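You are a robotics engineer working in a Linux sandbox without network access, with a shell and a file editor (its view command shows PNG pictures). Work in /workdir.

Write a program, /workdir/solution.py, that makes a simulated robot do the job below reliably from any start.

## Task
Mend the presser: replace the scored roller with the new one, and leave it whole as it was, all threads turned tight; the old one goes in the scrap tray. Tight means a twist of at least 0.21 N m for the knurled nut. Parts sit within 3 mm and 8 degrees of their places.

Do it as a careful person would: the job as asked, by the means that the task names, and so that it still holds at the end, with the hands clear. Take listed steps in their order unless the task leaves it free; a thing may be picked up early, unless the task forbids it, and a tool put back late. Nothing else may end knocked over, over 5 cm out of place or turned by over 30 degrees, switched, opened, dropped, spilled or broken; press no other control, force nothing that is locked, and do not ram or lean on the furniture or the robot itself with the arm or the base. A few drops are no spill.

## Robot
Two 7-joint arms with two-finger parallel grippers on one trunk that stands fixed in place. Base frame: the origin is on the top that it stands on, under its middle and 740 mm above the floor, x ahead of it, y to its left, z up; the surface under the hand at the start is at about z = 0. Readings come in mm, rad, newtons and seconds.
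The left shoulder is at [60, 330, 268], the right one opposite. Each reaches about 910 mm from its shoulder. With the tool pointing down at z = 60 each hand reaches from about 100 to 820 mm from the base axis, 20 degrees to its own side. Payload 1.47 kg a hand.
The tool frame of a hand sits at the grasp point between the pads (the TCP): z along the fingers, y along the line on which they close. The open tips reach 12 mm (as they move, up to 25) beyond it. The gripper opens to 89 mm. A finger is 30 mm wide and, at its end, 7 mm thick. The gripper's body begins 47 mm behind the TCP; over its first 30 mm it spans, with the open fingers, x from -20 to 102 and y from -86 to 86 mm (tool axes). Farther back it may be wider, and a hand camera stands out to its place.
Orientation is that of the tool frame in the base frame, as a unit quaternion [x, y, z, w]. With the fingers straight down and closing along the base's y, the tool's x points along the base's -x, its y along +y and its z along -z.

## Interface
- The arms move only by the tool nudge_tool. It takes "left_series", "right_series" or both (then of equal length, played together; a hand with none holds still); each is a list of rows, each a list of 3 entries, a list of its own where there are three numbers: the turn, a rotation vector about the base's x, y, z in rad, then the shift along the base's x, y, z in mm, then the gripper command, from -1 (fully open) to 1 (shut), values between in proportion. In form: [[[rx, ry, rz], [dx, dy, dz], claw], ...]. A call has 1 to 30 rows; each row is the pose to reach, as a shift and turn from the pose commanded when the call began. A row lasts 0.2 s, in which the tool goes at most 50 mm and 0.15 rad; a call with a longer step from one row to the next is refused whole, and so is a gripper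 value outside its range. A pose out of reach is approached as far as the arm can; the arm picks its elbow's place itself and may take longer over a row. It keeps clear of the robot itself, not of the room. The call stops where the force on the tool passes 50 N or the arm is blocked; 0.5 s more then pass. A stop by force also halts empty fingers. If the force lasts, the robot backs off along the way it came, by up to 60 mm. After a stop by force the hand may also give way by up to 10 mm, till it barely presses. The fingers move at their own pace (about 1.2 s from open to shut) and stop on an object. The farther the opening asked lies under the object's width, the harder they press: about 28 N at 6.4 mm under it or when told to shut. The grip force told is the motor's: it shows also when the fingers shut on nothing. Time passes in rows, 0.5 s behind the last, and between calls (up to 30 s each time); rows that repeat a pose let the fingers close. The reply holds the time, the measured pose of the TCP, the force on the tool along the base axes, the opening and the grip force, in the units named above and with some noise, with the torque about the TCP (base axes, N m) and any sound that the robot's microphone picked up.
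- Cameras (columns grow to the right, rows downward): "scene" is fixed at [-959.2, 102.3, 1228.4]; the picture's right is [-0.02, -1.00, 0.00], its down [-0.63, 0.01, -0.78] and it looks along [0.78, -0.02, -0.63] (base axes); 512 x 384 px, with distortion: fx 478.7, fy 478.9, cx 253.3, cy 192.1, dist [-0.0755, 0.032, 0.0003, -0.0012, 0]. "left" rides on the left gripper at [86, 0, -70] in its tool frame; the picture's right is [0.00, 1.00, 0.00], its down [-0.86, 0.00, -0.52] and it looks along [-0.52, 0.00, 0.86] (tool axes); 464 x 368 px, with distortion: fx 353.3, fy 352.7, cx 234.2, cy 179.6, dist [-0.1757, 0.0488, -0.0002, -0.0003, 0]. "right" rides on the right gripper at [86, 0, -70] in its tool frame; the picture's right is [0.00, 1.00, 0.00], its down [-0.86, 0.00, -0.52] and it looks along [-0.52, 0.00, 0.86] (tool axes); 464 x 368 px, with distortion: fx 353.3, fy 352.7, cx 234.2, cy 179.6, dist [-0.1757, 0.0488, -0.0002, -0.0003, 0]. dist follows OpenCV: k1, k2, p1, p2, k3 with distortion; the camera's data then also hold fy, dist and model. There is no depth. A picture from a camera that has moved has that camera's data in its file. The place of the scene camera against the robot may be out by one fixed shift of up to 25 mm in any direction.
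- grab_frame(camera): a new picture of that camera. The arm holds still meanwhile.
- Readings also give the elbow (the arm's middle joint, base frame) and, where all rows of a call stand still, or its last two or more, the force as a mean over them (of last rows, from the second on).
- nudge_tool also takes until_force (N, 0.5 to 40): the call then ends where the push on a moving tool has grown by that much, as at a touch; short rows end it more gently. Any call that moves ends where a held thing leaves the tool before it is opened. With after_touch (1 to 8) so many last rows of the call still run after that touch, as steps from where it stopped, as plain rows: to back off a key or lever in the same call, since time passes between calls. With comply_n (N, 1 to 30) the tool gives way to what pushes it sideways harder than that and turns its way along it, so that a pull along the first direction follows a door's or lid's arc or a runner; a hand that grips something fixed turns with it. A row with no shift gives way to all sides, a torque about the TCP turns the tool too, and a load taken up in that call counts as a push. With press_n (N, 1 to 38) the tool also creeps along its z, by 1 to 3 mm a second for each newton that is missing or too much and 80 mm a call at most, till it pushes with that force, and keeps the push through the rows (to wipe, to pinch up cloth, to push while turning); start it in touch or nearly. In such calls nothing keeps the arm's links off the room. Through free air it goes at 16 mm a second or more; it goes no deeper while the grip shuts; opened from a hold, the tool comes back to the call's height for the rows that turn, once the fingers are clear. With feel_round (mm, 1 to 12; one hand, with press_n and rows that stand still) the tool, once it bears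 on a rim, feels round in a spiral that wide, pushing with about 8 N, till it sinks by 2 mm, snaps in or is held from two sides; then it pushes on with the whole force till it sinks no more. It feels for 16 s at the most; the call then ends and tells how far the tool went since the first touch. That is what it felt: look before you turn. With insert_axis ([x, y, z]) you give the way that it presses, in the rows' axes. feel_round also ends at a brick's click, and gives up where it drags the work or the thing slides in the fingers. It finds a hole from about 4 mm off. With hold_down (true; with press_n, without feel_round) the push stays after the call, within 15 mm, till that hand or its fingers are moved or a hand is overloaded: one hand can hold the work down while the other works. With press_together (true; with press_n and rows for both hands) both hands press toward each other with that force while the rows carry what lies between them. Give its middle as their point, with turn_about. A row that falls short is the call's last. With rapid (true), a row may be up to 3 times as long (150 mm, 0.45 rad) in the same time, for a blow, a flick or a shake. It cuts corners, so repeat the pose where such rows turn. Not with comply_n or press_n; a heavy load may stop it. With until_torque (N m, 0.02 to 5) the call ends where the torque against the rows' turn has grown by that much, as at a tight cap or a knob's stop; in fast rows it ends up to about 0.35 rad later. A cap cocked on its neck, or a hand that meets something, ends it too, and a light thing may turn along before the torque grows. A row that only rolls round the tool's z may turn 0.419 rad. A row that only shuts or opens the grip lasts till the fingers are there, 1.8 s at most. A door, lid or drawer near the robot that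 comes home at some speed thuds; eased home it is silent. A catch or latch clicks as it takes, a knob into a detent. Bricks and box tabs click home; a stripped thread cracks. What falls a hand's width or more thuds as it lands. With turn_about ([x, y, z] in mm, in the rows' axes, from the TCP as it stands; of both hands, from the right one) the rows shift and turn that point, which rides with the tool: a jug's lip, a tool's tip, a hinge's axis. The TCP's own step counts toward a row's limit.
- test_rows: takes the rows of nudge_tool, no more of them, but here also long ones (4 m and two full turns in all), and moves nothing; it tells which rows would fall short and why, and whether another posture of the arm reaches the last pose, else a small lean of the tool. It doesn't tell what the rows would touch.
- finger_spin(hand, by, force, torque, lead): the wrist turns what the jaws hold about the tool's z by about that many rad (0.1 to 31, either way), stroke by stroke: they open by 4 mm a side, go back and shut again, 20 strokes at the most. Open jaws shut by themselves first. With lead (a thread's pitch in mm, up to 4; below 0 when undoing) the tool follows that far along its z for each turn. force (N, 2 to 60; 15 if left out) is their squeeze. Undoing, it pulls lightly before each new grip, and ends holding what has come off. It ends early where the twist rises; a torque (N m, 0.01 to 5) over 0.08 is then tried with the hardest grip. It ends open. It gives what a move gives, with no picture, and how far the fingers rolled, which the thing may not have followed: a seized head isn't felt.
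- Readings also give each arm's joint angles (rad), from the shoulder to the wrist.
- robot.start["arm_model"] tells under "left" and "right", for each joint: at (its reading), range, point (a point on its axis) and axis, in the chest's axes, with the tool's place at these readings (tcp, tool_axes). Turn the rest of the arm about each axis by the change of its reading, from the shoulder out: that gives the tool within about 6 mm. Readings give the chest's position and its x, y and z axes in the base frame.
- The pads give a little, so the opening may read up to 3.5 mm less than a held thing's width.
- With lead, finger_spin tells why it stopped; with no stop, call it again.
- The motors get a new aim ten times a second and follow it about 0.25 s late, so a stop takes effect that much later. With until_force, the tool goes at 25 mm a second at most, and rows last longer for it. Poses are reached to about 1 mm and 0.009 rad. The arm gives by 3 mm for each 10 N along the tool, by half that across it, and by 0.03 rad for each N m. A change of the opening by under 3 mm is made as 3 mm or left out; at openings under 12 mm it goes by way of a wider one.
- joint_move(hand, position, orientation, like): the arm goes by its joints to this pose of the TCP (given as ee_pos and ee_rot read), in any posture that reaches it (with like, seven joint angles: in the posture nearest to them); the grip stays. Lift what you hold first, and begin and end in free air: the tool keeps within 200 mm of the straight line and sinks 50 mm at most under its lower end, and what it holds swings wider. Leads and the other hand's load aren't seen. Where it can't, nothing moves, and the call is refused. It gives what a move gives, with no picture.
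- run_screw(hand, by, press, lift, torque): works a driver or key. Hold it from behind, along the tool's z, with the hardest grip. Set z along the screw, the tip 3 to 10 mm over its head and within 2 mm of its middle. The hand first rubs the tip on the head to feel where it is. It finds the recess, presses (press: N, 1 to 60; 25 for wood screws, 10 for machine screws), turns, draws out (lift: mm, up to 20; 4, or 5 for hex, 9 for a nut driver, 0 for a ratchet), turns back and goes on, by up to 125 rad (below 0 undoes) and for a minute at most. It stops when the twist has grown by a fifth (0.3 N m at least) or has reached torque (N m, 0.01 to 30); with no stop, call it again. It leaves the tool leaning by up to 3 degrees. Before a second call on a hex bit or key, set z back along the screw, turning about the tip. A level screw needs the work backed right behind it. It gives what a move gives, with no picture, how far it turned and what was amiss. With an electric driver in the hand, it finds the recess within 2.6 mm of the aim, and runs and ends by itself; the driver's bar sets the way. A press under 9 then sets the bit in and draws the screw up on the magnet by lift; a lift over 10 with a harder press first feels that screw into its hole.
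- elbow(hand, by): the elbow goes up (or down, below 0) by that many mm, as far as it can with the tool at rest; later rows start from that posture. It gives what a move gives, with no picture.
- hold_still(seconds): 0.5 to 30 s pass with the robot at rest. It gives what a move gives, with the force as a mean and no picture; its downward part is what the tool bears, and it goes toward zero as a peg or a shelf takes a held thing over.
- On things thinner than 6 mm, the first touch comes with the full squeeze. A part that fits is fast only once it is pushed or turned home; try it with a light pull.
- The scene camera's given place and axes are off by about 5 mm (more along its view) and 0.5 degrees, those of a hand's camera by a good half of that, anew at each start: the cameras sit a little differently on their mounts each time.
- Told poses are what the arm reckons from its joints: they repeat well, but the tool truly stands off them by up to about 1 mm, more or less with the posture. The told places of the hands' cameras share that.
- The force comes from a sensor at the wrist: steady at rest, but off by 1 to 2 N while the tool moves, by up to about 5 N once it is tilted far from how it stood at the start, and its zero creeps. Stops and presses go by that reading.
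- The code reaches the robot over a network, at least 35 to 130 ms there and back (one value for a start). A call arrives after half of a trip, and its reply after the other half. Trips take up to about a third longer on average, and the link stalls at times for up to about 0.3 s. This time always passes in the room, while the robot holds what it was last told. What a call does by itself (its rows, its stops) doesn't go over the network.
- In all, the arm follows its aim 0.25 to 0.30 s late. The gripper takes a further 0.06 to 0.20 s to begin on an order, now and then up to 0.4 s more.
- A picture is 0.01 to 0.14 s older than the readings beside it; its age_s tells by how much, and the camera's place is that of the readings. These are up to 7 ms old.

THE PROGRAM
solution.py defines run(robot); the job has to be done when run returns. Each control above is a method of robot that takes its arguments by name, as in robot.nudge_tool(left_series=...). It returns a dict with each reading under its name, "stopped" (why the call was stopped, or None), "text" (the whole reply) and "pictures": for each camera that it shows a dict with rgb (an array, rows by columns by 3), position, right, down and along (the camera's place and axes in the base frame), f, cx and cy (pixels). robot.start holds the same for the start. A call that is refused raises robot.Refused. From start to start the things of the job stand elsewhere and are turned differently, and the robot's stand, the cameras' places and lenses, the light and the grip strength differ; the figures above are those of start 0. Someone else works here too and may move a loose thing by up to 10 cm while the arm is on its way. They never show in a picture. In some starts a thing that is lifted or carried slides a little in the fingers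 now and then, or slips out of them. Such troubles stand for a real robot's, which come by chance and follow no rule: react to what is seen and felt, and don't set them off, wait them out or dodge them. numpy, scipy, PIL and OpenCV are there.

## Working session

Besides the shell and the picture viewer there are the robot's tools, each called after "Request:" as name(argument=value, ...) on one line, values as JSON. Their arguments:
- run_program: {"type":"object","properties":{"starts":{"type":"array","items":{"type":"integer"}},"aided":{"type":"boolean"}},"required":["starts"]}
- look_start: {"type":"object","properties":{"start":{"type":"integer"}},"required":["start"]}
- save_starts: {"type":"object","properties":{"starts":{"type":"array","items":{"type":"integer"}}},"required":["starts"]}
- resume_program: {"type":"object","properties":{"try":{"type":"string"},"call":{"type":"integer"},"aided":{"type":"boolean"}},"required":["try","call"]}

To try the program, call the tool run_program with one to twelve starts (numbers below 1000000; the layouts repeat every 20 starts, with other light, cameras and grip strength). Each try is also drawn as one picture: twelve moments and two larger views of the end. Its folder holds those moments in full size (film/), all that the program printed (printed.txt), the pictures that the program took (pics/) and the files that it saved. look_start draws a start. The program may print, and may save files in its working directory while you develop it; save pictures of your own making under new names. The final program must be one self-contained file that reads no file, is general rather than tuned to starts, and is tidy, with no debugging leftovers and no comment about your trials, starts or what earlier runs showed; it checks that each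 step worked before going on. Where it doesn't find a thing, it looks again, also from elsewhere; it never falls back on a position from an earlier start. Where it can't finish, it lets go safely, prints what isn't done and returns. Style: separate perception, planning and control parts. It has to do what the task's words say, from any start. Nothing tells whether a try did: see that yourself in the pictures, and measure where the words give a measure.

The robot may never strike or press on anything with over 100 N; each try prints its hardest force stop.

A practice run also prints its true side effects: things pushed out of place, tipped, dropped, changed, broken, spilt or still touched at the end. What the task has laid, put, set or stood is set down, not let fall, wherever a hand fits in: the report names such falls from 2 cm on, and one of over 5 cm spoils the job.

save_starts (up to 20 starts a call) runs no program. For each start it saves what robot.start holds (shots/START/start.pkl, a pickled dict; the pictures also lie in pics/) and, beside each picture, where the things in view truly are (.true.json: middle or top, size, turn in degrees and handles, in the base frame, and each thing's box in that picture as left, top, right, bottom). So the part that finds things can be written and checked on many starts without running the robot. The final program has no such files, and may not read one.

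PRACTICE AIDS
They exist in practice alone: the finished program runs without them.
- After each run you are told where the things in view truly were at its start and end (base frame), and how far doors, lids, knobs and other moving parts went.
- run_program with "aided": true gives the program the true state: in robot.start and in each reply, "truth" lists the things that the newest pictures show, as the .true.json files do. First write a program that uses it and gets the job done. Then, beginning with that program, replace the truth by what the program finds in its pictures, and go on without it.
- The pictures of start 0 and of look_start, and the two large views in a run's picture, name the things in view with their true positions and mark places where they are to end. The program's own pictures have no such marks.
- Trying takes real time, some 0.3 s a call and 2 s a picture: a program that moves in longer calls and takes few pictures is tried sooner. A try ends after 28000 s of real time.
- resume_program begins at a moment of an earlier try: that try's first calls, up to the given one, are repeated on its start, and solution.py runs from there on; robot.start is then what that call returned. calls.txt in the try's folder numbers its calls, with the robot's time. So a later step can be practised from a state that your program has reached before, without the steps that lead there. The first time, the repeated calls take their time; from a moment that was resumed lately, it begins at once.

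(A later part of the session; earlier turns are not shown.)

```bash
cd /workdir && cat src/d_arm.py src/z_dev.py build.sh
```

```text
# ======================================================================================
# Control: one arm
# ======================================================================================

class Chain:
    """The joints of one arm, used to name a posture with the elbow straight above the arm."""

    def __init__(self, start, side):
        model, chest = start["arm_model"][side], np.array(start["chest position"])
        self.readings, self.axes = np.array(model["at"]), np.array(model["axis"])
        self.points, self.tcp = np.array(model["point"]) + chest, np.array(model["tcp"]) + chest
        self.tool = np.array(model["tool_axes"]).T

    def forward(self, angles):
        turn, shift = np.eye(3), np.zeros(3)
        for axis, point, angle in zip(self.axes, self.points, angles - self.readings):
            joint = Rotation.from_rotvec(axis * angle).as_matrix()
            shift, turn = shift + turn @ (point - joint @ point), turn @ joint
        return turn @ self.tcp + shift, turn @ self.tool

    def upright_posture(self, point, azimuth, twist):
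        axes, sense = tool_axes(azimuth + twist), self.axes[0, 2]

        def error(free):
            tcp, tool = self.forward(np.insert(free, 2, 0))
            return np.r_[(tcp - point) / 300, Rotation.from_matrix(tool @ axes.T).as_rotvec()]

        return np.insert(least_squares(error, [sense * azimuth, -0.3, 2, 0, 1.3, -sense * twist]).x, 2, 0)


def nearest_on_way(poses, point, axes):
    """The pose on the way through the given ones that lies nearest to a measured pose."""
    way = [(p0 + (p1 - p0) * k, Rotation.from_rotvec(Rotation.from_matrix(a1 @ a0.T).as_rotvec() * k).as_matrix() @ a0)
           for (p0, a0), (p1, a1) in zip(poses, poses[1:]) for k in np.linspace(0, 1, 21)]
    return min(way, key=lambda pose: np.sum((pose[0] - point) ** 2) + 2000 * np.sum((pose[1] - axes) ** 2))


class Arm:
    """Moves one hand, keeping track of the pose that it was last told."""

    def __init__(self, robot, side):
        self.robot, self.side = robot, side
        self.chain = Chain(robot.start, side)
        self.base = self.chain.points[0, :2]
        self.rest_point = at(self.base + [175, 70 * np.sign(self.base[1])], REST_HEIGHT)
        self.mount = np.zeros(6)        # shift and turn of the camera against its told place
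        self.axle = None                # where this arm's own readings put the axle
        self.twists = (0.0, 0.0)        # between which it can work at the axle
        self.table_tint = None
        self.claw, self.held = -1.0, None
        self.hang = 0.0                 # of the held part's underside below the TCP
        self.offset = np.zeros(3)       # of the held part's axis from the TCP, in the tool frame
        self.adopt(robot.start)

    def read(self, name):
        return self.reply[f"{self.side}_{name}"]

    @property
    def tcp(self):
        return np.array(self.read("ee_pos"), float)

    @property
    def tool(self):
        return Rotation.from_quat(self.read("ee_rot")).as_matrix()

    @property
    def heading(self):
        return np.arctan2(self.axes[0, 1], -self.axes[1, 1])

    @property
    def twist(self):
        return wrap(self.heading - self.azimuth(self.aim))

    @property
    def mid_twist(self):
        return sum(self.twists) / 2

    @property
    def stroke(self):
        return self.twists[1] - self.twists[0]

    def azimuth(self, point):
        return np.arctan2(point[1] - self.base[1], point[0] - self.base[0])

    def adopt(self, reply):
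        """Takes the measured pose as the commanded one, as the robot does after a stop."""
        self.reply = reply
        self.aim, self.axes = self.tcp, self.tool

    def rows(self, poses):
        return {f"{self.side}_series": [
            [Rotation.from_matrix(axes @ self.axes.T).as_rotvec().tolist(), (point - self.aim).tolist(), self.claw]
            for point, axes in poses]}

    def play(self, poses, **options):
        """Runs through the poses; tells whether a guard among the options ended the move."""
        for first in range(0, len(poses), 30):
            batch = poses[first:first + 30]
            self.reply = self.robot.nudge_tool(**self.rows(batch), **options)
            stopped, short = self.reply["stopped"] or "", "out of reach" in self.reply["text"]
            if short or "measured one" in stopped or "feel_round" in options:
                self.adopt(self.reply)
            elif stopped:
                self.aim, self.axes = nearest_on_way([(self.aim, self.axes)] + batch, self.tcp, self.tool)
            else:
                self.aim, self.axes = batch[-1]
            if "press_n" in options:
                self.aim = at(self.aim, self.tcp[2])
            self.check_hold()
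            if "asked" in stopped or stopped and "feel_round" in options:
                return True
            if stopped or short and np.linalg.norm(self.aim - batch[-1][0]) > 3:
                raise Trouble(f"the {self.side} arm stopped: {stopped or 'out of reach'}")
        return False

    def check_hold(self):
        if self.held and self.read("grip_width") < 12:
            part, self.held = self.held, None
            raise Lost(f"the {part.name} left the {self.side} hand")

    def line(self, point, step=35.0, start=None):
        origin, axes = start or (self.aim, self.axes)
        count = max(1, int(np.ceil(np.linalg.norm(point - origin) / step)))
        return [(origin + (point - origin) * k / count, axes) for k in range(1, count + 1)]

    def arc(self, point, twist=0.0, lean=0.0, coarse=1):
        """Poses on a way round the arm's foot, so that the hand never cuts across it."""
        old = np.array([distance(self.aim, self.base), self.azimuth(self.aim), self.aim[2],
                        self.twist, np.arcsin(self.axes[2, 0])])
        new = np.array([distance(point, self.base), self.azimuth(point), point[2], twist, lean])
        out, around, up, twisting, leaning = new - old
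        count = int(np.ceil(max(0.1, np.linalg.norm([out, around * max(old[0], new[0]), up]) / 32,
                                np.hypot(around + twisting, leaning) / 0.13) / coarse))
        return [(at(self.base + r * unit(a), z), tool_axes(a + t, l))
                for r, a, z, t, l in np.linspace(old, new, count + 1)[1:]]

    def slide(self, point, step=35.0, **options):
        return self.play(self.line(point, step), **options)

    def rise(self, z, step=25.0):
        if self.aim[2] < z - 1:
            self.slide(at(self.aim, z), step)

    def lower(self, z, force=5.0, step=4.0):
        """Goes straight down to z; tells whether something was touched on the way."""
        return self.slide(at(self.aim, z), step, until_force=force)

    def swing(self, point, twist=0.0, lean=0.0):
        self.play(self.arc(point, twist, lean))
        self.aim = self.aim + 0.15 * (self.tcp - self.aim)     # in free air a lasting difference is drift

    def roll(self, angle, climb=0.0, step=0.3, **options):
        """Turns about the upright axis of what the jaws hold, rising by climb on the way."""
        pivot, count = self.aim + self.axes @ self.offset, int(np.ceil(abs(angle) / step))
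        turns = [(tool_axes(self.heading + angle * k), k) for k in np.arange(1, count + 1) / count]
        return self.play([(pivot - axes @ self.offset + [0, 0, climb * k], axes) for axes, k in turns], **options)

    def reaches(self, point, twist):
        """Whether the hand gets to point by a swing at travel height and a way straight down."""
        poses = self.arc(at(point, TRAVEL_HEIGHT), twist, coarse=3)
        poses += self.line(point, 50, poses[-1])
        return "every row is in reach" in self.robot.test_rows(**self.rows(poses))["text"]

    def unwind(self, point):
        """Goes to point by the joints, with the elbow upright and the wrist in mid-range."""
        azimuth = self.azimuth(point)
        self.reply = self.robot.joint_move(
            hand=self.side, position=point.tolist(),
            orientation=Rotation.from_matrix(tool_axes(azimuth)).as_quat().tolist(),
            like=self.chain.upright_posture(point, azimuth, 0.0).tolist())
        if self.reply["stopped"]:
            self.adopt(self.reply)
            self.check_hold()
            raise Trouble(f"the {self.side} arm stopped: {self.reply['stopped']}")
        self.aim, self.axes = point, tool_axes(azimuth)
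        self.check_hold()

    def rest(self):
        if np.linalg.norm(self.aim - self.rest_point) > 10:
            self.rise(TRAVEL_HEIGHT + 80)
            self.swing(at(self.base + 260 * unit(self.azimuth(self.aim)), REST_HEIGHT))
            self.swing(self.rest_point)

    def open(self, width):
        self.held, self.offset = None, np.zeros(3)
        self.claw = max(-1.0, 1 - 2 * width / FULL_OPENING)
        self.play([(self.aim, self.axes)])

    def grasp(self, part, foot):
        """Shuts the jaws on a part whose underside is at foot; tells whether they stopped at its width."""
        self.claw = 1.0
        self.play([(self.aim, self.axes)] * 3)
        if 2 * part.face - 6 < self.read("grip_width") < 2 * part.radius + 4:
            self.held, self.hang = part, self.tcp[2] - foot[2]
            self.offset = np.array([(foot - self.tcp)[:2] @ unit(self.heading), 0, 0])
        return self.held is part

    def look(self):
        self.reply = self.robot.hold_still(seconds=0.5)
        self.check_hold()
        picture = self.robot.grab_frame(camera=self.side)["pictures"][self.side]
        view = View(picture, self.mount, self.table_tint)
        self.table_tint = view.table_tint
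        return view


# ---- development only ----
import pickle, sys, traceback
LOG = []; SHOTS = []; STATE = dict(clock=0, step='', n=0, things={})
def fmt(x):
    if isinstance(x, (float, np.floating)): return '%.2f' % x
    if isinstance(x, (np.ndarray, list, tuple)): return '[' + ' '.join(fmt(y) for y in x) + ']'
    return str(x)
def note(*a):
    if a[0] == 'STEP': STATE['step'] = a[1]
    LOG.append('%d %.0fs ' % (STATE['n'], STATE['clock']) + ' '.join(fmt(x) for x in a))
class Spy:
    def __init__(s, robot): s.r = robot; s.start = robot.start; s.Refused = robot.Refused
    def __getattr__(s, name):
        def call(**kw):
            o = getattr(s.r, name)(**kw); STATE['n'] += 1; STATE['clock'] = o.get('clock', STATE['clock'])
            side = kw.get('hand') or kw.get('camera') or ('left' if 'left_series' in kw else 'right')
            odd = [l for l in o['text'].split('\n') if any(k in l for k in ('leant', 'sound', 'heard', 'microphone', 'out of reach', 'fall short', 'slid', 'slip'))]
            if (o.get('stopped') and 'as was asked' not in o['stopped']) or odd or name == 'finger_spin':
                note('  >', name, side, o.get('stopped'), odd[:2], o.get(side + '_ee_pos'), o.get(side + '_grip_width'), o.get('fingers rolled', ''))
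            if name == 'grab_frame':
                d = dict(o['pictures'][side]); f = sys._getframe(2); arm = sys._getframe(1).f_locals['self']
                d.update(side=side, n=STATE['n'], step=STATE['step'], fn=f.f_code.co_name, truth=o.get('truth'), pos=arm.tcp, rot=arm.read('ee_rot'), w=arm.read('grip_width'),
                         mount=arm.mount, tint=arm.table_tint, held=arm.held and arm.held.name, hang=arm.hang, axle=arm.axle, q=arm.read('joint angles'))
                d['rgb'] = cv2.imencode('.png', d['rgb'])[1]; SHOTS.append(d)
                for t in o.get('truth') or []:
                    if 'centre' not in t: continue
                    old = STATE['things'].get(t['name']); mine = d['held'] and d['held'].replace('new ', '') == t['name']
                    if mine: note('    in hand', t['name'], np.round((np.array(t['centre']) - d['pos']) @ Rotation.from_quat(d['rot']).as_matrix(), 1), 'tilt', t['tilt'], 'w', d['w'])
                    elif old and (np.abs(np.subtract(old['centre'], t['centre'])).max() > 2 or abs(old['tilt'] - t['tilt']) > 3): note('    now', t['name'], t['centre'], 'tilt', t['tilt'], 'was', old['centre'])
                    STATE['things'][t['name']] = t
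            return o
        return call
real_run = run
def run(robot):
    try: real_run(Spy(robot))
    except BaseException: print(traceback.format_exc()[-1500:])
    finally:
        open('log.txt', 'w').write('\n'.join(LOG) + '\n'); pickle.dump(SHOTS, open('shots.pkl', 'wb'))
cd /workdir
if [ "$1" = final ]; then cat src/[a-e]_*.py > solution.py; else cat src/[a-e]_*.py src/z_dev.py > solution.py; fi
python -c "import ast;ast.parse(open('solution.py').read())"
```

```bash
cd /workdir && cat src/e_job.py
```

```text
# ======================================================================================
# Control: the job
# ======================================================================================

STATIONS = [("left", (340, 400)), ("left", (250, 150)), ("right", (330, 20)), ("right", (190, -110))]
MORE_STATIONS = [("right", (330, -200)), ("right", (480, 0)), ("left", (480, 250)), ("left", (200, 560))]

TWISTS = np.linspace(-2.1, 2.1, 13)


class Job:
    def __init__(self, robot):
        self.hands = {side: Arm(robot, side) for side in ("left", "right")}
        self.arms = list(self.hands.values())
        self.scene = Scene()

    def steps(self):
        return [("finding the presser, the tray and the new roller", self.get_ready),
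                ("taking off the nut", self.remove_nut),
                ("taking off the washer", self.remove_washer),
                ("putting the scored roller in the scrap tray", self.scrap_old_roller),
                ("fitting the new roller", self.fit_roller),
                ("refitting the washer", self.fit_washer),
                ("starting the nut", self.start_nut),
                ("tightening the nut", self.tighten_nut)]

    # ---- looking ---------------------------------------------------------------------

    def use(self, arm):
        for other in self.arms:
            if other is not arm:
                other.rest()
        return arm

    def overviews(self, stations):
        """Yields a picture from high above each station."""
        for side, spot in stations:
            arm = self.use(self.hands[side])
            arm.rise(TRAVEL_HEIGHT + 80)
            arm.swing(at(spot, SURVEY_HEIGHT), lean=CAMERA_DOWN_LEAN)
            yield arm.look()

    def get_ready(self):
        scene = self.scene
        for arm in self.arms:
            arm.rise(REST_HEIGHT)
            arm.unwind(arm.rest_point)
        for stations in (STATIONS, MORE_STATIONS):
            scene.views += self.overviews(stations)
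            presser, scene.tray = find_presser(scene.views), find_tray(scene.views)
            if presser and scene.tray:
                break
        else:
            raise Trouble("the presser or the tray was not found")
        scene.axle, scene.beam_angle = presser
        self.search(NEW_ROLLER, scene.views)
        for arm in self.arms:
            self.use(arm).rest()
            arm.twists = longest_run(TWISTS, [arm.reaches(at(scene.axle, NUT.seat + NUT.grip), t) for t in TWISTS])
            note("twists", arm.side, arm.twists)
        self.workers = sorted((arm for arm in self.arms if arm.stroke > 1.3),
                              key=lambda arm: (arm.stroke < 3, stretch_cost(arm, scene.axle)))
        if not self.workers:
            raise Trouble("no hand gets to the nut")
        for arm in reversed(self.workers):
            self.sight_axle(self.use(arm))

    def sight_axle(self, arm):
        """Looks at the stud from all round, which gives its place and the camera's mounting."""
        views, pixels, spot = [], [], self.scene.axle
        (low, high), middle = arm.twists, arm.mid_twist
        for z, twist in ((300, middle), (215, middle), (215, high), (185, high), (185, middle), (185, low), (215, low)):
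            arm.swing(at(spot, z), twist)
            view = arm.look()
            stud = find_stud(view, spot, 18)
            if stud is not None:
                views.append(view)
                pixels.append(view.project(at(stud, STUD_TOP)))
                spot = stud if len(views) == 1 else spot
        arm.rise(TRAVEL_HEIGHT)
        if len(views) < 4:
            raise Trouble("the nut was not seen on the presser")
        arm.axle, arm.mount, miss = calibrate(views, pixels, spot)
        note('cal', arm.side, len(views), arm.axle, arm.mount[:3], np.degrees(arm.mount[3:]), miss)
        self.scene.axle = arm.axle

    def search(self, part, views=()):
        """Finds a part that stands on the table, in the given pictures or else in new ones."""
        for view in chain(views, self.overviews(STATIONS + MORE_STATIONS)):
            spot, score = find_face(view, part, part.height, view.position, 330)
            if score > 0.7:
                self.scene.loose[part] = spot
                return
        raise Trouble(f"the {part.name} was not found")

    # ---- taking and laying down ------------------------------------------------------

    def stance(self, point, part, arms=None):
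        """The arm and twist best suited to hold a part at point, among those that get there."""
        for _, arm, twist in rank_stances(self.scene, arms or self.workers, point, part)[:30]:
            self.use(arm).rise(TRAVEL_HEIGHT)
            if arm.reaches(point, twist):
                note("stance", part.name, arm.side, twist, _, point)
                return arm, twist
        raise Trouble(f"no hand gets to where the {part.name} is needed")

    def fetch(self, part):
        """Picks a part up from the table, following it if it has been moved; gives the arm that holds it."""
        for _ in range(8):
            if part not in self.scene.loose:
                self.search(part)
            arm, twist = self.stance(at(self.scene.loose[part], part.grip), part)
            arm.open(part.opening)
            arm.swing(at(self.scene.loose[part], TRAVEL_HEIGHT), twist)
            if self.close_in(arm, part) and arm.grasp(part, at(self.scene.loose[part], 0)):
                del self.scene.loose[part]
                arm.rise(part.grip + 30, 10)
                arm.rise(TRAVEL_HEIGHT)
                return arm
            arm.open(part.opening)
            arm.rise(TRAVEL_HEIGHT)
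        raise Trouble(f"the {part.name} could not be picked up")

    def close_in(self, arm, part):
        """Comes down round a part in stages, looking before each; tells whether it got there."""
        for z, leeway in ((part.height + 60, 20), (part.height + 18, 8), (part.grip, 4)):
            expected = self.scene.loose.pop(part)
            view = arm.look()
            spot, score = find_face(view, part, part.height, expected, 130)
            note("see", part.name, score, spot - expected)
            if score < 0.6:
                if arm.aim[2] < TRAVEL_HEIGHT - 20:
                    self.scene.loose[part] = expected
                return False
            spot = self.scene.loose[part] = fit_face(view, part, part.height, spot)[0]
            if distance(spot, expected) > leeway:
                return False
            arm.slide(at(spot, arm.aim[2]))
            if arm.lower(z, step=5):
                return False
        return True

    def set_down(self, arm, level):
        """Lowers the held part till it stands on that level and lets go; tells whether it did."""
        part, rest = arm.held, level + arm.hang
        touched = arm.lower(rest + 12, 6, 5) or arm.lower(rest - 6, 4, 2)
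        note("down", part.name, touched, arm.tcp[2] - rest)
        if not touched or arm.tcp[2] > rest + (25 if part.height > 50 else 8):
            arm.rise(TRAVEL_HEIGHT)
            return False
        arm.open(part.opening)
        arm.rise(level + part.height + 40, 15)
        arm.rise(TRAVEL_HEIGHT)
        return True

    def park(self, arm):
        """Lays the held part on a bare spot of the table."""
        part, tried = arm.held, []
        for _, spot, twist in rank_parking(self.scene, arm, part):
            if len(tried) < 6 and all(distance(spot, other) > 50 for other in tried):
                tried.append(spot)
                if arm.reaches(at(spot, arm.hang), twist):
                    arm.swing(at(spot, TRAVEL_HEIGHT), twist)
                    if is_bare(arm.look(), spot) and self.set_down(arm, 0):
                        self.scene.loose[part] = spot
                        return
        raise Trouble(f"no place was found for the {part.name}")

    def lift_off(self, arm, part):
        """Takes the topmost loose part off the axle."""
        for _ in range(3):
            arm.open(part.opening)
            arm.swing(at(arm.axle, TRAVEL_HEIGHT), arm.mid_twist)
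            arm.slide(at(arm.axle, 190))
            if not arm.lower(part.seat + part.grip) and arm.grasp(part, at(arm.axle, part.seat)):
                if not arm.slide(at(arm.aim, STUD_TOP + arm.hang + 6), 4, until_force=20):
                    arm.rise(TRAVEL_HEIGHT)
                    return
                arm.lower(part.seat + part.grip)
            arm.open(part.opening)
            arm.rise(TRAVEL_HEIGHT)
        raise Trouble(f"the {part.name} did not come off the axle")

    # ---- taking the presser apart ----------------------------------------------------

    def regrip_nut(self, arm, underside, twist):
        """Opens, turns back to that twist and takes the nut on the stud anew."""
        arm.open(NUT.opening - 6)
        arm.swing(at(arm.axle, underside + NUT.grip), twist)
        if not arm.grasp(NUT, at(arm.axle, underside)):
            raise Trouble("the nut is not between the jaws")
        arm.offset = np.zeros(3)

    def nut_holds(self, arm):
        """Pulls lightly at the nut; tells whether the thread kept it."""
        before = arm.aim
        holds = arm.slide(before + [0, 0, 9], 1.5, until_force=6)
        if holds:
            arm.slide(before)
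        return holds

    def remove_nut(self):
        arm = self.use(self.workers[0])
        arm.open(NUT.opening)
        arm.swing(at(arm.axle, 200), arm.twists[0])
        if arm.lower(NUT.seat + NUT.grip):
            raise Trouble("the hand met something above the nut")
        underside, climb = NUT.seat, arm.stroke * THREAD_PITCH / (2 * np.pi)
        for _ in range(int(2.5 * THREAD_LENGTH / climb)):
            self.regrip_nut(arm, underside, arm.twists[0])
            arm.roll(arm.stroke, climb + 0.5, 0.2)
            underside = min(underside + climb, NUT.seat + THREAD_LENGTH)
            note("undo", underside, arm.read("wrist_force"), arm.read("ft_torque"), arm.read("grip_width"))
            if underside > NUT.seat + THREAD_LENGTH - 3 and not self.nut_holds(arm):
                break
        else:
            raise Trouble("the nut did not come off")
        arm.rise(TRAVEL_HEIGHT, 10)
        self.park(arm)

    def remove_washer(self):
        arm = self.use(self.workers[0])
        self.lift_off(arm, WASHER)
        self.park(arm)

    def scrap_old_roller(self):
        arm, _ = self.stance(at(self.scene.tray[0], 70), OLD_ROLLER)
        self.lift_off(arm, OLD_ROLLER)
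        for _ in range(5):
            centre = self.scene.tray[0]
            _, twist = self.stance(at(centre, 70), OLD_ROLLER, [arm])
            arm.rise(330)
            arm.swing(at(centre + 25 * unit(arm.azimuth(centre) + twist), 330), twist)
            tray = find_tray([arm.look()], centre, 250)
            if tray is None:
                raise Trouble("the tray was not found")
            self.scene.tray = tray
            if distance(tray[0], centre) < 20:
                arm.slide(at(tray[0], 150))
                arm.look()
                if self.set_down(arm, TRAY_FLOOR):
                    arm.rise(300)
                    arm.look()
                    return
        raise Trouble("the scored roller could not be set in the tray")

    # ---- putting it together ---------------------------------------------------------

    def measure_hold(self, arm):
        """Reads from a picture where the held washer's or nut's bore lies against the TCP."""
        part, view = arm.held, arm.look()
        z = arm.tcp[2] - arm.hang + part.height
        spot, score = find_face(view, part, z, arm.tcp, 15)
        spot, height, share = fit_face(view, part, z, spot)
        note("hold", score, height - z, share, (at(spot, z) - arm.tcp) @ arm.tool, arm.hang)
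        if score > 0.5 and share > 0.4:
            arm.offset = (at(spot, z) - arm.tcp) @ arm.tool * [1, 1, 0]

    def bore_offset(self, arm):
        return (arm.tcp + arm.tool @ arm.offset)[:2] - arm.axle

    def hover(self, arm, shift, underside):
        """Holds the part's bore that far beside the axle, with its underside at that height."""
        arm.slide(at(arm.axle + shift - (arm.axes @ arm.offset)[:2], underside + arm.hang), 20)

    def fit_roller(self):
        arm = self.fetch(NEW_ROLLER)
        arm.swing(at(arm.axle, TRAVEL_HEIGHT), arm.mid_twist)
        arm.look()
        search, underside = HoleSearch(1.2, 1.0), STUD_TOP + 15
        for _ in range(20):
            self.hover(arm, search.best(), underside)
            touched = arm.lower(NEW_ROLLER.seat + arm.hang - 2, 4, 3)
            underside = arm.tcp[2] - arm.hang
            note("roller", touched, underside, self.bore_offset(arm), arm.tcp)
            if underside < 100:
                break
            search.missed(self.bore_offset(arm))
            underside += 4
            arm.rise(underside + arm.hang)
        else:
            raise Trouble("the new roller did not go onto the axle")
        arm.slide(arm.aim + [0, 0, 1.5])
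        arm.look()
        arm.open(NEW_ROLLER.opening)
        arm.rise(200, 15)
        arm.look()
        arm.rise(TRAVEL_HEIGHT)

    def fit_washer(self):
        arm = self.fetch(WASHER)
        arm.swing(at(arm.axle, TRAVEL_HEIGHT), arm.mid_twist)
        self.hover(arm, 0, STUD_TOP + 12)
        search = HoleSearch(0.6, 0.4)
        for _ in range(20):
            self.measure_hold(arm)
            self.hover(arm, search.best(), STUD_TOP + 3)
            touched = arm.lower(WASHER.seat + arm.hang - 3, 3, 1.5)
            underside = arm.tcp[2] - arm.hang
            note("washer", touched, underside, self.bore_offset(arm))
            if underside < STUD_TOP - 10:
                break
            search.missed(self.bore_offset(arm))
            arm.rise(STUD_TOP + 3 + arm.hang)
        else:
            raise Trouble("the washer did not go onto the stud")
        arm.look()
        arm.open(WASHER.opening)
        arm.rise(200, 15)
        arm.look()
        arm.rise(TRAVEL_HEIGHT)

    def start_nut(self):
        arm = self.nut_arm = self.fetch(NUT)
        mouth = NUT.seat + THREAD_LENGTH
        arm.swing(at(arm.axle, TRAVEL_HEIGHT), arm.twists[1])
        for _ in range(6):
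            arm.swing(at(arm.axle, STUD_TOP + 12 + arm.hang), arm.twists[1])
            self.measure_hold(arm)
            self.hover(arm, 0, STUD_TOP + 3)
            touched = arm.lower(mouth + arm.hang - 3, 3, 1)
            note("nut", touched, arm.tcp[2] - arm.hang, self.bore_offset(arm))
            if arm.tcp[2] - arm.hang > mouth + 2.5:
                arm.play([(arm.aim, arm.axes)] * 3, press_n=8, feel_round=4)
                note("felt", arm.tcp[2] - arm.hang, self.bore_offset(arm), arm.reply["stopped"])
            arm.roll(-arm.stroke, 0, 0.15, press_n=4)
            note("turned", arm.tcp[2] - arm.hang, self.bore_offset(arm), arm.read("wrist_force"), arm.read("ft_torque"))
            if self.nut_holds(arm):
                self.measure_hold(arm)
                note("on thread", self.bore_offset(arm))
                return
            arm.rise(STUD_TOP + 12 + arm.hang)
        raise Trouble("the nut did not catch on its thread")

    def tighten_nut(self):
        arm = self.nut_arm
        climb = arm.stroke * THREAD_PITCH / (2 * np.pi)
        underside = NUT.seat + THREAD_LENGTH - climb
        for _ in range(int(2 * THREAD_LENGTH / climb)):
            self.regrip_nut(arm, underside, arm.twists[1])
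            drop = min(climb, underside - NUT.seat)
            snug = arm.roll(-arm.stroke, -drop, 0.14, until_torque=0.15)
            note("screw", underside, snug, arm.twist, arm.read("wrist_force"), arm.read("ft_torque"))
            underside -= drop
            if snug:
                break
        else:
            raise Trouble("the nut did not get tight")
        for _ in range(2):
            self.regrip_nut(arm, NUT.seat, arm.mid_twist + 0.6)
            tight = arm.roll(-1.2, 0, 0.04, until_torque=TIGHTENING_TORQUE)
            note("tight", tight, arm.twist - arm.mid_twist - 0.6, arm.read("ft_torque"))
        arm.open(NUT.opening)
        arm.rise(200, 15)
        arm.look()

    def withdraw(self):
        for arm in self.arms:
            arm.rest()


def run(robot):
    job = Job(robot)
    steps = job.steps()
    try:
        while steps:
            note("STEP", steps[0][0])
            steps[0][1]()
            steps.pop(0)
    except (Trouble, robot.Refused) as trouble:
        print(f"Stopped: {trouble}. Not done: " + "; ".join(name for name, _ in steps) + ".")
    job.withdraw()
```

```bash
cd /workdir && cat src/b_see.py
```

```text
# ======================================================================================
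# Perception
# ======================================================================================

def usual_tint(tints):
    """The commonest warm, pale tint, which is the table's."""
    near = (np.abs(tints[:, 0]) < 0.25) & (np.abs(tints[:, 1] + 0.28) < 0.22)
    for _ in range(3):
        usual = np.median(tints[near], axis=0) if near.any() else np.zeros(2)
        near = np.linalg.norm(tints - usual, axis=-1) < 0.05
    return usual


class View:
    """One picture of a hand camera, with its geometry and its colours against the table's."""

    def __init__(self, picture, mount, table_tint=None):
        self.picture = picture
        self.remount(mount)
        self.lens = np.array([[picture["f"], 0, picture["cx"]], [0, picture["fy"], picture["cy"]], [0, 0, 1.0]])
        self.dist = np.array(picture["dist"], float)
        rgb = np.asarray(picture["rgb"], np.float32)
        self.sharp = np.sqrt(cv2.GaussianBlur(rgb, (0, 0), 0.7) + 6)
        self.light = np.log(cv2.GaussianBlur(rgb.mean(-1), (0, 0), 0.7) + 6)
        red, green, blue = np.log(cv2.GaussianBlur(rgb, (0, 0), 1.3) + 6).transpose(2, 0, 1)
        tint = np.dstack([red - green, blue - (red + green) / 2])
        self.table_tint = usual_tint(tint[self.light > 4]) if table_tint is None else table_tint
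        self.redness, self.blueness = cv2.split((tint - self.table_tint).astype(np.float32))
        table = (np.hypot(self.redness, self.blueness) < 0.05) & (self.light > 3.7)
        self.bare = cv2.medianBlur(table.astype(np.uint8), 5).astype(np.float32)

    def remount(self, mount):
        told = np.array([self.picture[name] for name in ("right", "down", "along")], float)
        self.position = np.array(self.picture["position"], float) + mount[:3] @ told
        self.axes = Rotation.from_rotvec(mount[3:]).as_matrix() @ told

    def project(self, points):
        local = (points - self.position) @ self.axes.T
        flat = np.clip(local[..., :2] / np.maximum(local[..., 2:], 1), -1.3, 1.3)
        x, y, (k1, k2, p1, p2, k3) = flat[..., 0], flat[..., 1], self.dist
        r = x * x + y * y
        gain = 1 + r * (k1 + r * (k2 + r * k3))
        bent = np.stack([x * gain + 2 * p1 * x * y + p2 * (r + 2 * x * x),
                         y * gain + 2 * p2 * x * y + p1 * (r + 2 * y * y)], -1)
        return bent * self.lens[[0, 1], [0, 1]] + self.lens[:2, 2]

    def hit(self, pixels, z):
        """Where the rays through the pixels meet the level z."""
        flat = cv2.undistortPoints(np.array(pixels, float).reshape(-1, 1, 2), self.lens, self.dist)
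        rays = np.insert(flat.reshape(-1, 2), 2, 1, axis=1) @ self.axes
        return (self.position + rays * (z - self.position[2]) / rays[:, 2:])[:, :2]

    def sample(self, layer, points, outside=0.0):
        """A layer of the picture at a two-dimensional array of points in space."""
        pixels = self.project(points).astype(np.float32)
        return cv2.remap(layer, pixels[..., 0], pixels[..., 1], cv2.INTER_LINEAR, borderValue=[outside] * 3)

    def covers(self, points):
        return self.sample(np.ones_like(self.light), points) > 0.99

    def bare_behind(self, points):
        return self.sample(self.bare, points) > 0.5


def level_grid(centre, z, reach, step):
    """Points of a square at height z; columns run along x and rows along y."""
    steps = np.arange(-int(reach / step), int(reach / step) + 1) * step
    x, y = np.meshgrid(centre[0] + steps, centre[1] + steps)
    return np.dstack([x, y, np.full_like(x, z)])


def correlate(image, kernel):
    return cv2.filter2D(image.astype(np.float32), -1, kernel.astype(np.float32), borderType=cv2.BORDER_CONSTANT)


def ring_mean(image, inner, outer, step):
    """For each point of a level grid, the mean of image over a ring round it."""
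    radii = np.linalg.norm(level_grid((0, 0), 0, outer, step), axis=-1)
    ring = (radii >= inner) & (radii <= outer)
    return correlate(image, ring / ring.sum())


def box_mean(image, yaw, along, across, step):
    """For each point of a level grid, the mean of image over a turned rectangle beside it."""
    grid = level_grid((0, 0), 0, np.hypot(np.abs(along).max(), np.abs(across).max()), step)[..., :2]
    a, b = grid @ unit(yaw), grid @ unit(yaw + np.pi / 2)
    box = (a >= along[0]) & (a <= along[1]) & (b >= across[0]) & (b <= across[1])
    return correlate(image, box / box.sum())


def ramp(value, low, high):
    return np.clip((value - low) / (high - low), 0, 1)


def peak(score):
    return np.unravel_index(score.argmax(), score.shape)


def agreed(views, layer_of, grid):
    """Mean of a layer over the views that cover each point; heights other than the grid's blur."""
    total = sum(view.sample(layer_of(view).astype(np.float32), grid) for view in views)
    return total / np.maximum(sum(view.covers(grid).astype(float) for view in views), 1)


def find_presser(views, centre=(280, 60), step=5.0):
    """The axle's place and the beam's direction: a blue bar with a dark roller and a nut on its end."""
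    def layer(z, layer_of):
        return agreed(views, layer_of, level_grid(centre, z, 450, step))

    blue = layer(BEAM_TOP, lambda view: view.blueness > 0.6)
    bare = layer(BEAM_TOP, lambda view: view.bare)
    nut = ring_mean(layer(NUT.seat + NUT.height, lambda view: (view.blueness < -0.15) | (view.light > 5.3)), 0, 14, step)
    roller = ring_mean(layer(85, lambda view: (1 - view.bare) * (view.blueness < 0.6)), 0, 22, step)
    best = (0.0, None, None)
    for yaw in np.radians(np.arange(0, 360, 5)):
        bar = box_mean(blue, yaw, (30, BEAM_FRONT), (-20, 20), step)
        flanks = sum(box_mean(bare, yaw, (-20, BEAM_FRONT), side, step) for side in ((-70, -35), (35, 70))) / 2
        score = bar * flanks * nut * roller
        if score.max() > best[0]:
            best = (score.max(), level_grid(centre, 0, 450, step)[peak(score)][:2], yaw)
    return best[1:] if best[0] > 0.04 else None


def find_tray(views, centre=(280, 200), reach=500, step=3.0):
    """The tray's middle and turn: a red rectangle of its size with no table showing in it."""
    grid = level_grid(centre, 0.75 * TRAY_RIM, reach, step)
    red = agreed(views, lambda view: (view.redness > 0.3) & (view.blueness > -0.6), grid)
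    bare = agreed(views, lambda view: view.bare, grid)
    best = (0.0, None, None)
    for yaw in np.radians(np.arange(0, 180, 5)):
        score = box_mean(red - bare, yaw, TRAY_HALF[0] * np.array([-1, 1]), TRAY_HALF[1] * np.array([-1, 1]), step)
        if score.max() > best[0]:
            best = (score.max(), grid[peak(score)][:2], yaw)
    return best[1:] if best[0] > 0.35 else None


def is_bare(view, spot, radius=32):
    return view.bare_behind(level_grid(spot, 0, radius, 4.0)).mean() > 0.93


def roundness(image, radius, step):
    """For each point of a level grid, how much of a circle of that radius round it is an edge."""
    gx, gy = (cv2.Sobel(image, cv2.CV_32F, 1 - k, k) / (8 * step) for k in (0, 1))
    weight = 1 / ((gx * gx + gy * gy).sum(-1) + 0.25 ** 2)
    grid = level_grid((0, 0), 0, radius + 2 * step, step)
    band = np.maximum(0, 1 - np.abs(np.linalg.norm(grid, axis=-1) - radius) / (1.2 * step))
    double = 2 * np.arctan2(grid[..., 1], grid[..., 0])
    return (correlate((gx * gx - gy * gy).sum(-1) * weight, band * np.cos(double))
            + correlate(2 * (gx * gy).sum(-1) * weight, band * np.sin(double))) / band.sum()


def find_face(view, part, z, near, reach):
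    """The likeliest place of a part's top face at height z within reach of near, with its score."""
    step = 1.0 if reach > 20 else 0.5
    grid = level_grid(near, z, reach + part.face + 4, step)
    image = view.sample(view.sharp, grid)

    def face_mean(layer):
        return ring_mean(view.sample(layer, grid), part.bore + 2, part.face - 2, step)

    shape = (np.maximum(roundness(image, part.bore, step), 0) + 0.1) * (np.maximum(roundness(image, part.face, step), 0) + 0.1)
    blueness, light = face_mean(view.blueness), face_mean(view.light)
    depth = light - ring_mean(view.sample(view.light, grid), 0, part.bore - 1.5, step)
    glare = ramp(light, 5.2, 5.4)
    if part is NUT:
        colour = np.maximum(ramp(-blueness, 0.1, 0.3) * ramp(-face_mean(view.redness), -0.6, -0.4), glare)
    elif part is WASHER:
        colour = ramp(blueness, 0.05, 0.12) * ramp(-blueness, -0.6, -0.45) * ramp(light, 3.4, 3.8)
    elif part is NEW_ROLLER:
        colour = ramp(blueness, -0.03, 0.02) * ramp(-blueness, -0.4, -0.3) * ramp(depth, 0.15, 0.5) * ramp(light, 3.8, 4.2)
    else:
        colour = ramp(-light, -4.7, -4.3) * ramp(blueness, 0.0, 0.05)
    score = np.sqrt(shape) * colour * (np.linalg.norm(grid[..., :2] - near[:2], axis=-1) <= reach)
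    score *= ring_mean(view.covers(grid), 0, part.bore + 3, step) > 0.99
    return grid[peak(score)][:2], float(score.max())


def fit_rims(view, centre, z, rims, windows=(2.2, 1.4, 1.2)):
    """Fits concentric edges on the level z; gives their middle, their radii and the share that fitted.

    A rim is (radius, sign): the sign is 1 where it is darker inside, -1 where lighter, else 0.
    """
    rays = unit(np.arange(120) * 2 * np.pi / 120)
    terms = np.vstack([np.c_[rays, np.tile(which, (len(rays), 1))] for which in np.eye(len(rims))])
    circles = np.r_[centre[:2], [radius for radius, _ in rims]]
    signs = terms[:, 2:] @ [sign for _, sign in rims]
    for window in windows:
        offsets = np.arange(-window, window + 0.01, 0.1)
        radii = (terms[:, 2:] @ circles[2:])[:, None] + offsets
        points = np.insert(circles[:2] + terms[:, None, :2] * radii[..., None], 2, z, axis=-1)
        change = np.gradient(cv2.blur(view.sample(view.sharp, points), (5, 3)), axis=1) * 10
        slope = np.linalg.norm(change, axis=-1) * (change.sum(-1) * signs[:, None] >= 0)
        crest = np.maximum(slope - 0.5 * slope.max(1, keepdims=True), 0) + 1e-9
        shifts = crest @ offsets / crest.sum(1)
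        weights = (ramp(slope.max(1), 0.2, 1.0) * view.covers(points).all(1)
                   * (np.abs(offsets[slope.argmax(1)]) < window - 0.15))
        update = np.zeros_like(circles)
        for tolerance in (1.5, 0.8, 0.5, 0.4, 0.4):
            trust = weights / (1 + ((shifts - terms @ update) / tolerance) ** 2) ** 2
            update = np.linalg.solve(terms.T * trust @ terms + 0.2 * np.eye(len(circles)), terms.T * trust @ shifts)
        circles += update
    return circles[:2], circles[2:], float(trust.mean())


def fit_face(view, part, z, centre):
    """The middle of a top face taken to lie at z, the height that its size speaks for, and the share that fitted."""
    centre, (bore, face), share = fit_rims(view, centre, z, [(part.bore, 1), (part.face, 0)])
    middle, _, bore_share = fit_rims(view, centre, z, [(bore, 1)], (1.0, 1.0))
    if bore_share > 0.7 and distance(middle, centre) < 0.8 and part.radius < 25:
        centre = middle
    return centre, view.position[2] - (view.position[2] - z) * part.face / face, share


def find_stud(view, near, reach):
    """The middle of the stud's end as it shows inside the seated nut, or None."""
    centre, score = find_face(view, NUT, NUT.seat + NUT.height, near, reach)
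    if score < 0.6:
        return None
    centre = fit_rims(view, centre, NUT.seat + NUT.height, [(NUT.bore, 1), (NUT.face, 0)])[0]
    middle, _, share = fit_rims(view, centre, STUD_TOP, [(STUD_END, -1)], (1.2, 0.9, 0.9))
    return middle if share > 0.4 else centre


def calibrate(views, pixels, axle):
    """The axle's place and the camera's true mounting, from views of the nut from all round."""
    def errors(unknown):
        misses = []
        for view, pixel in zip(views, pixels):
            view.remount(unknown[2:])
            misses.append(view.project(at(unknown, STUD_TOP)) - pixel)
        return np.r_[np.hstack(misses) / 0.4, unknown[2:] / np.repeat([3.0, 0.005], 3)]

    fit = least_squares(errors, np.r_[axle, np.zeros(6)], loss="soft_l1", x_scale=np.repeat([1, 1, 0.003], [2, 3, 3]))
    return fit.x[:2], fit.x[2:], 0.4 * np.abs(errors(fit.x)[:-6]).max()
```

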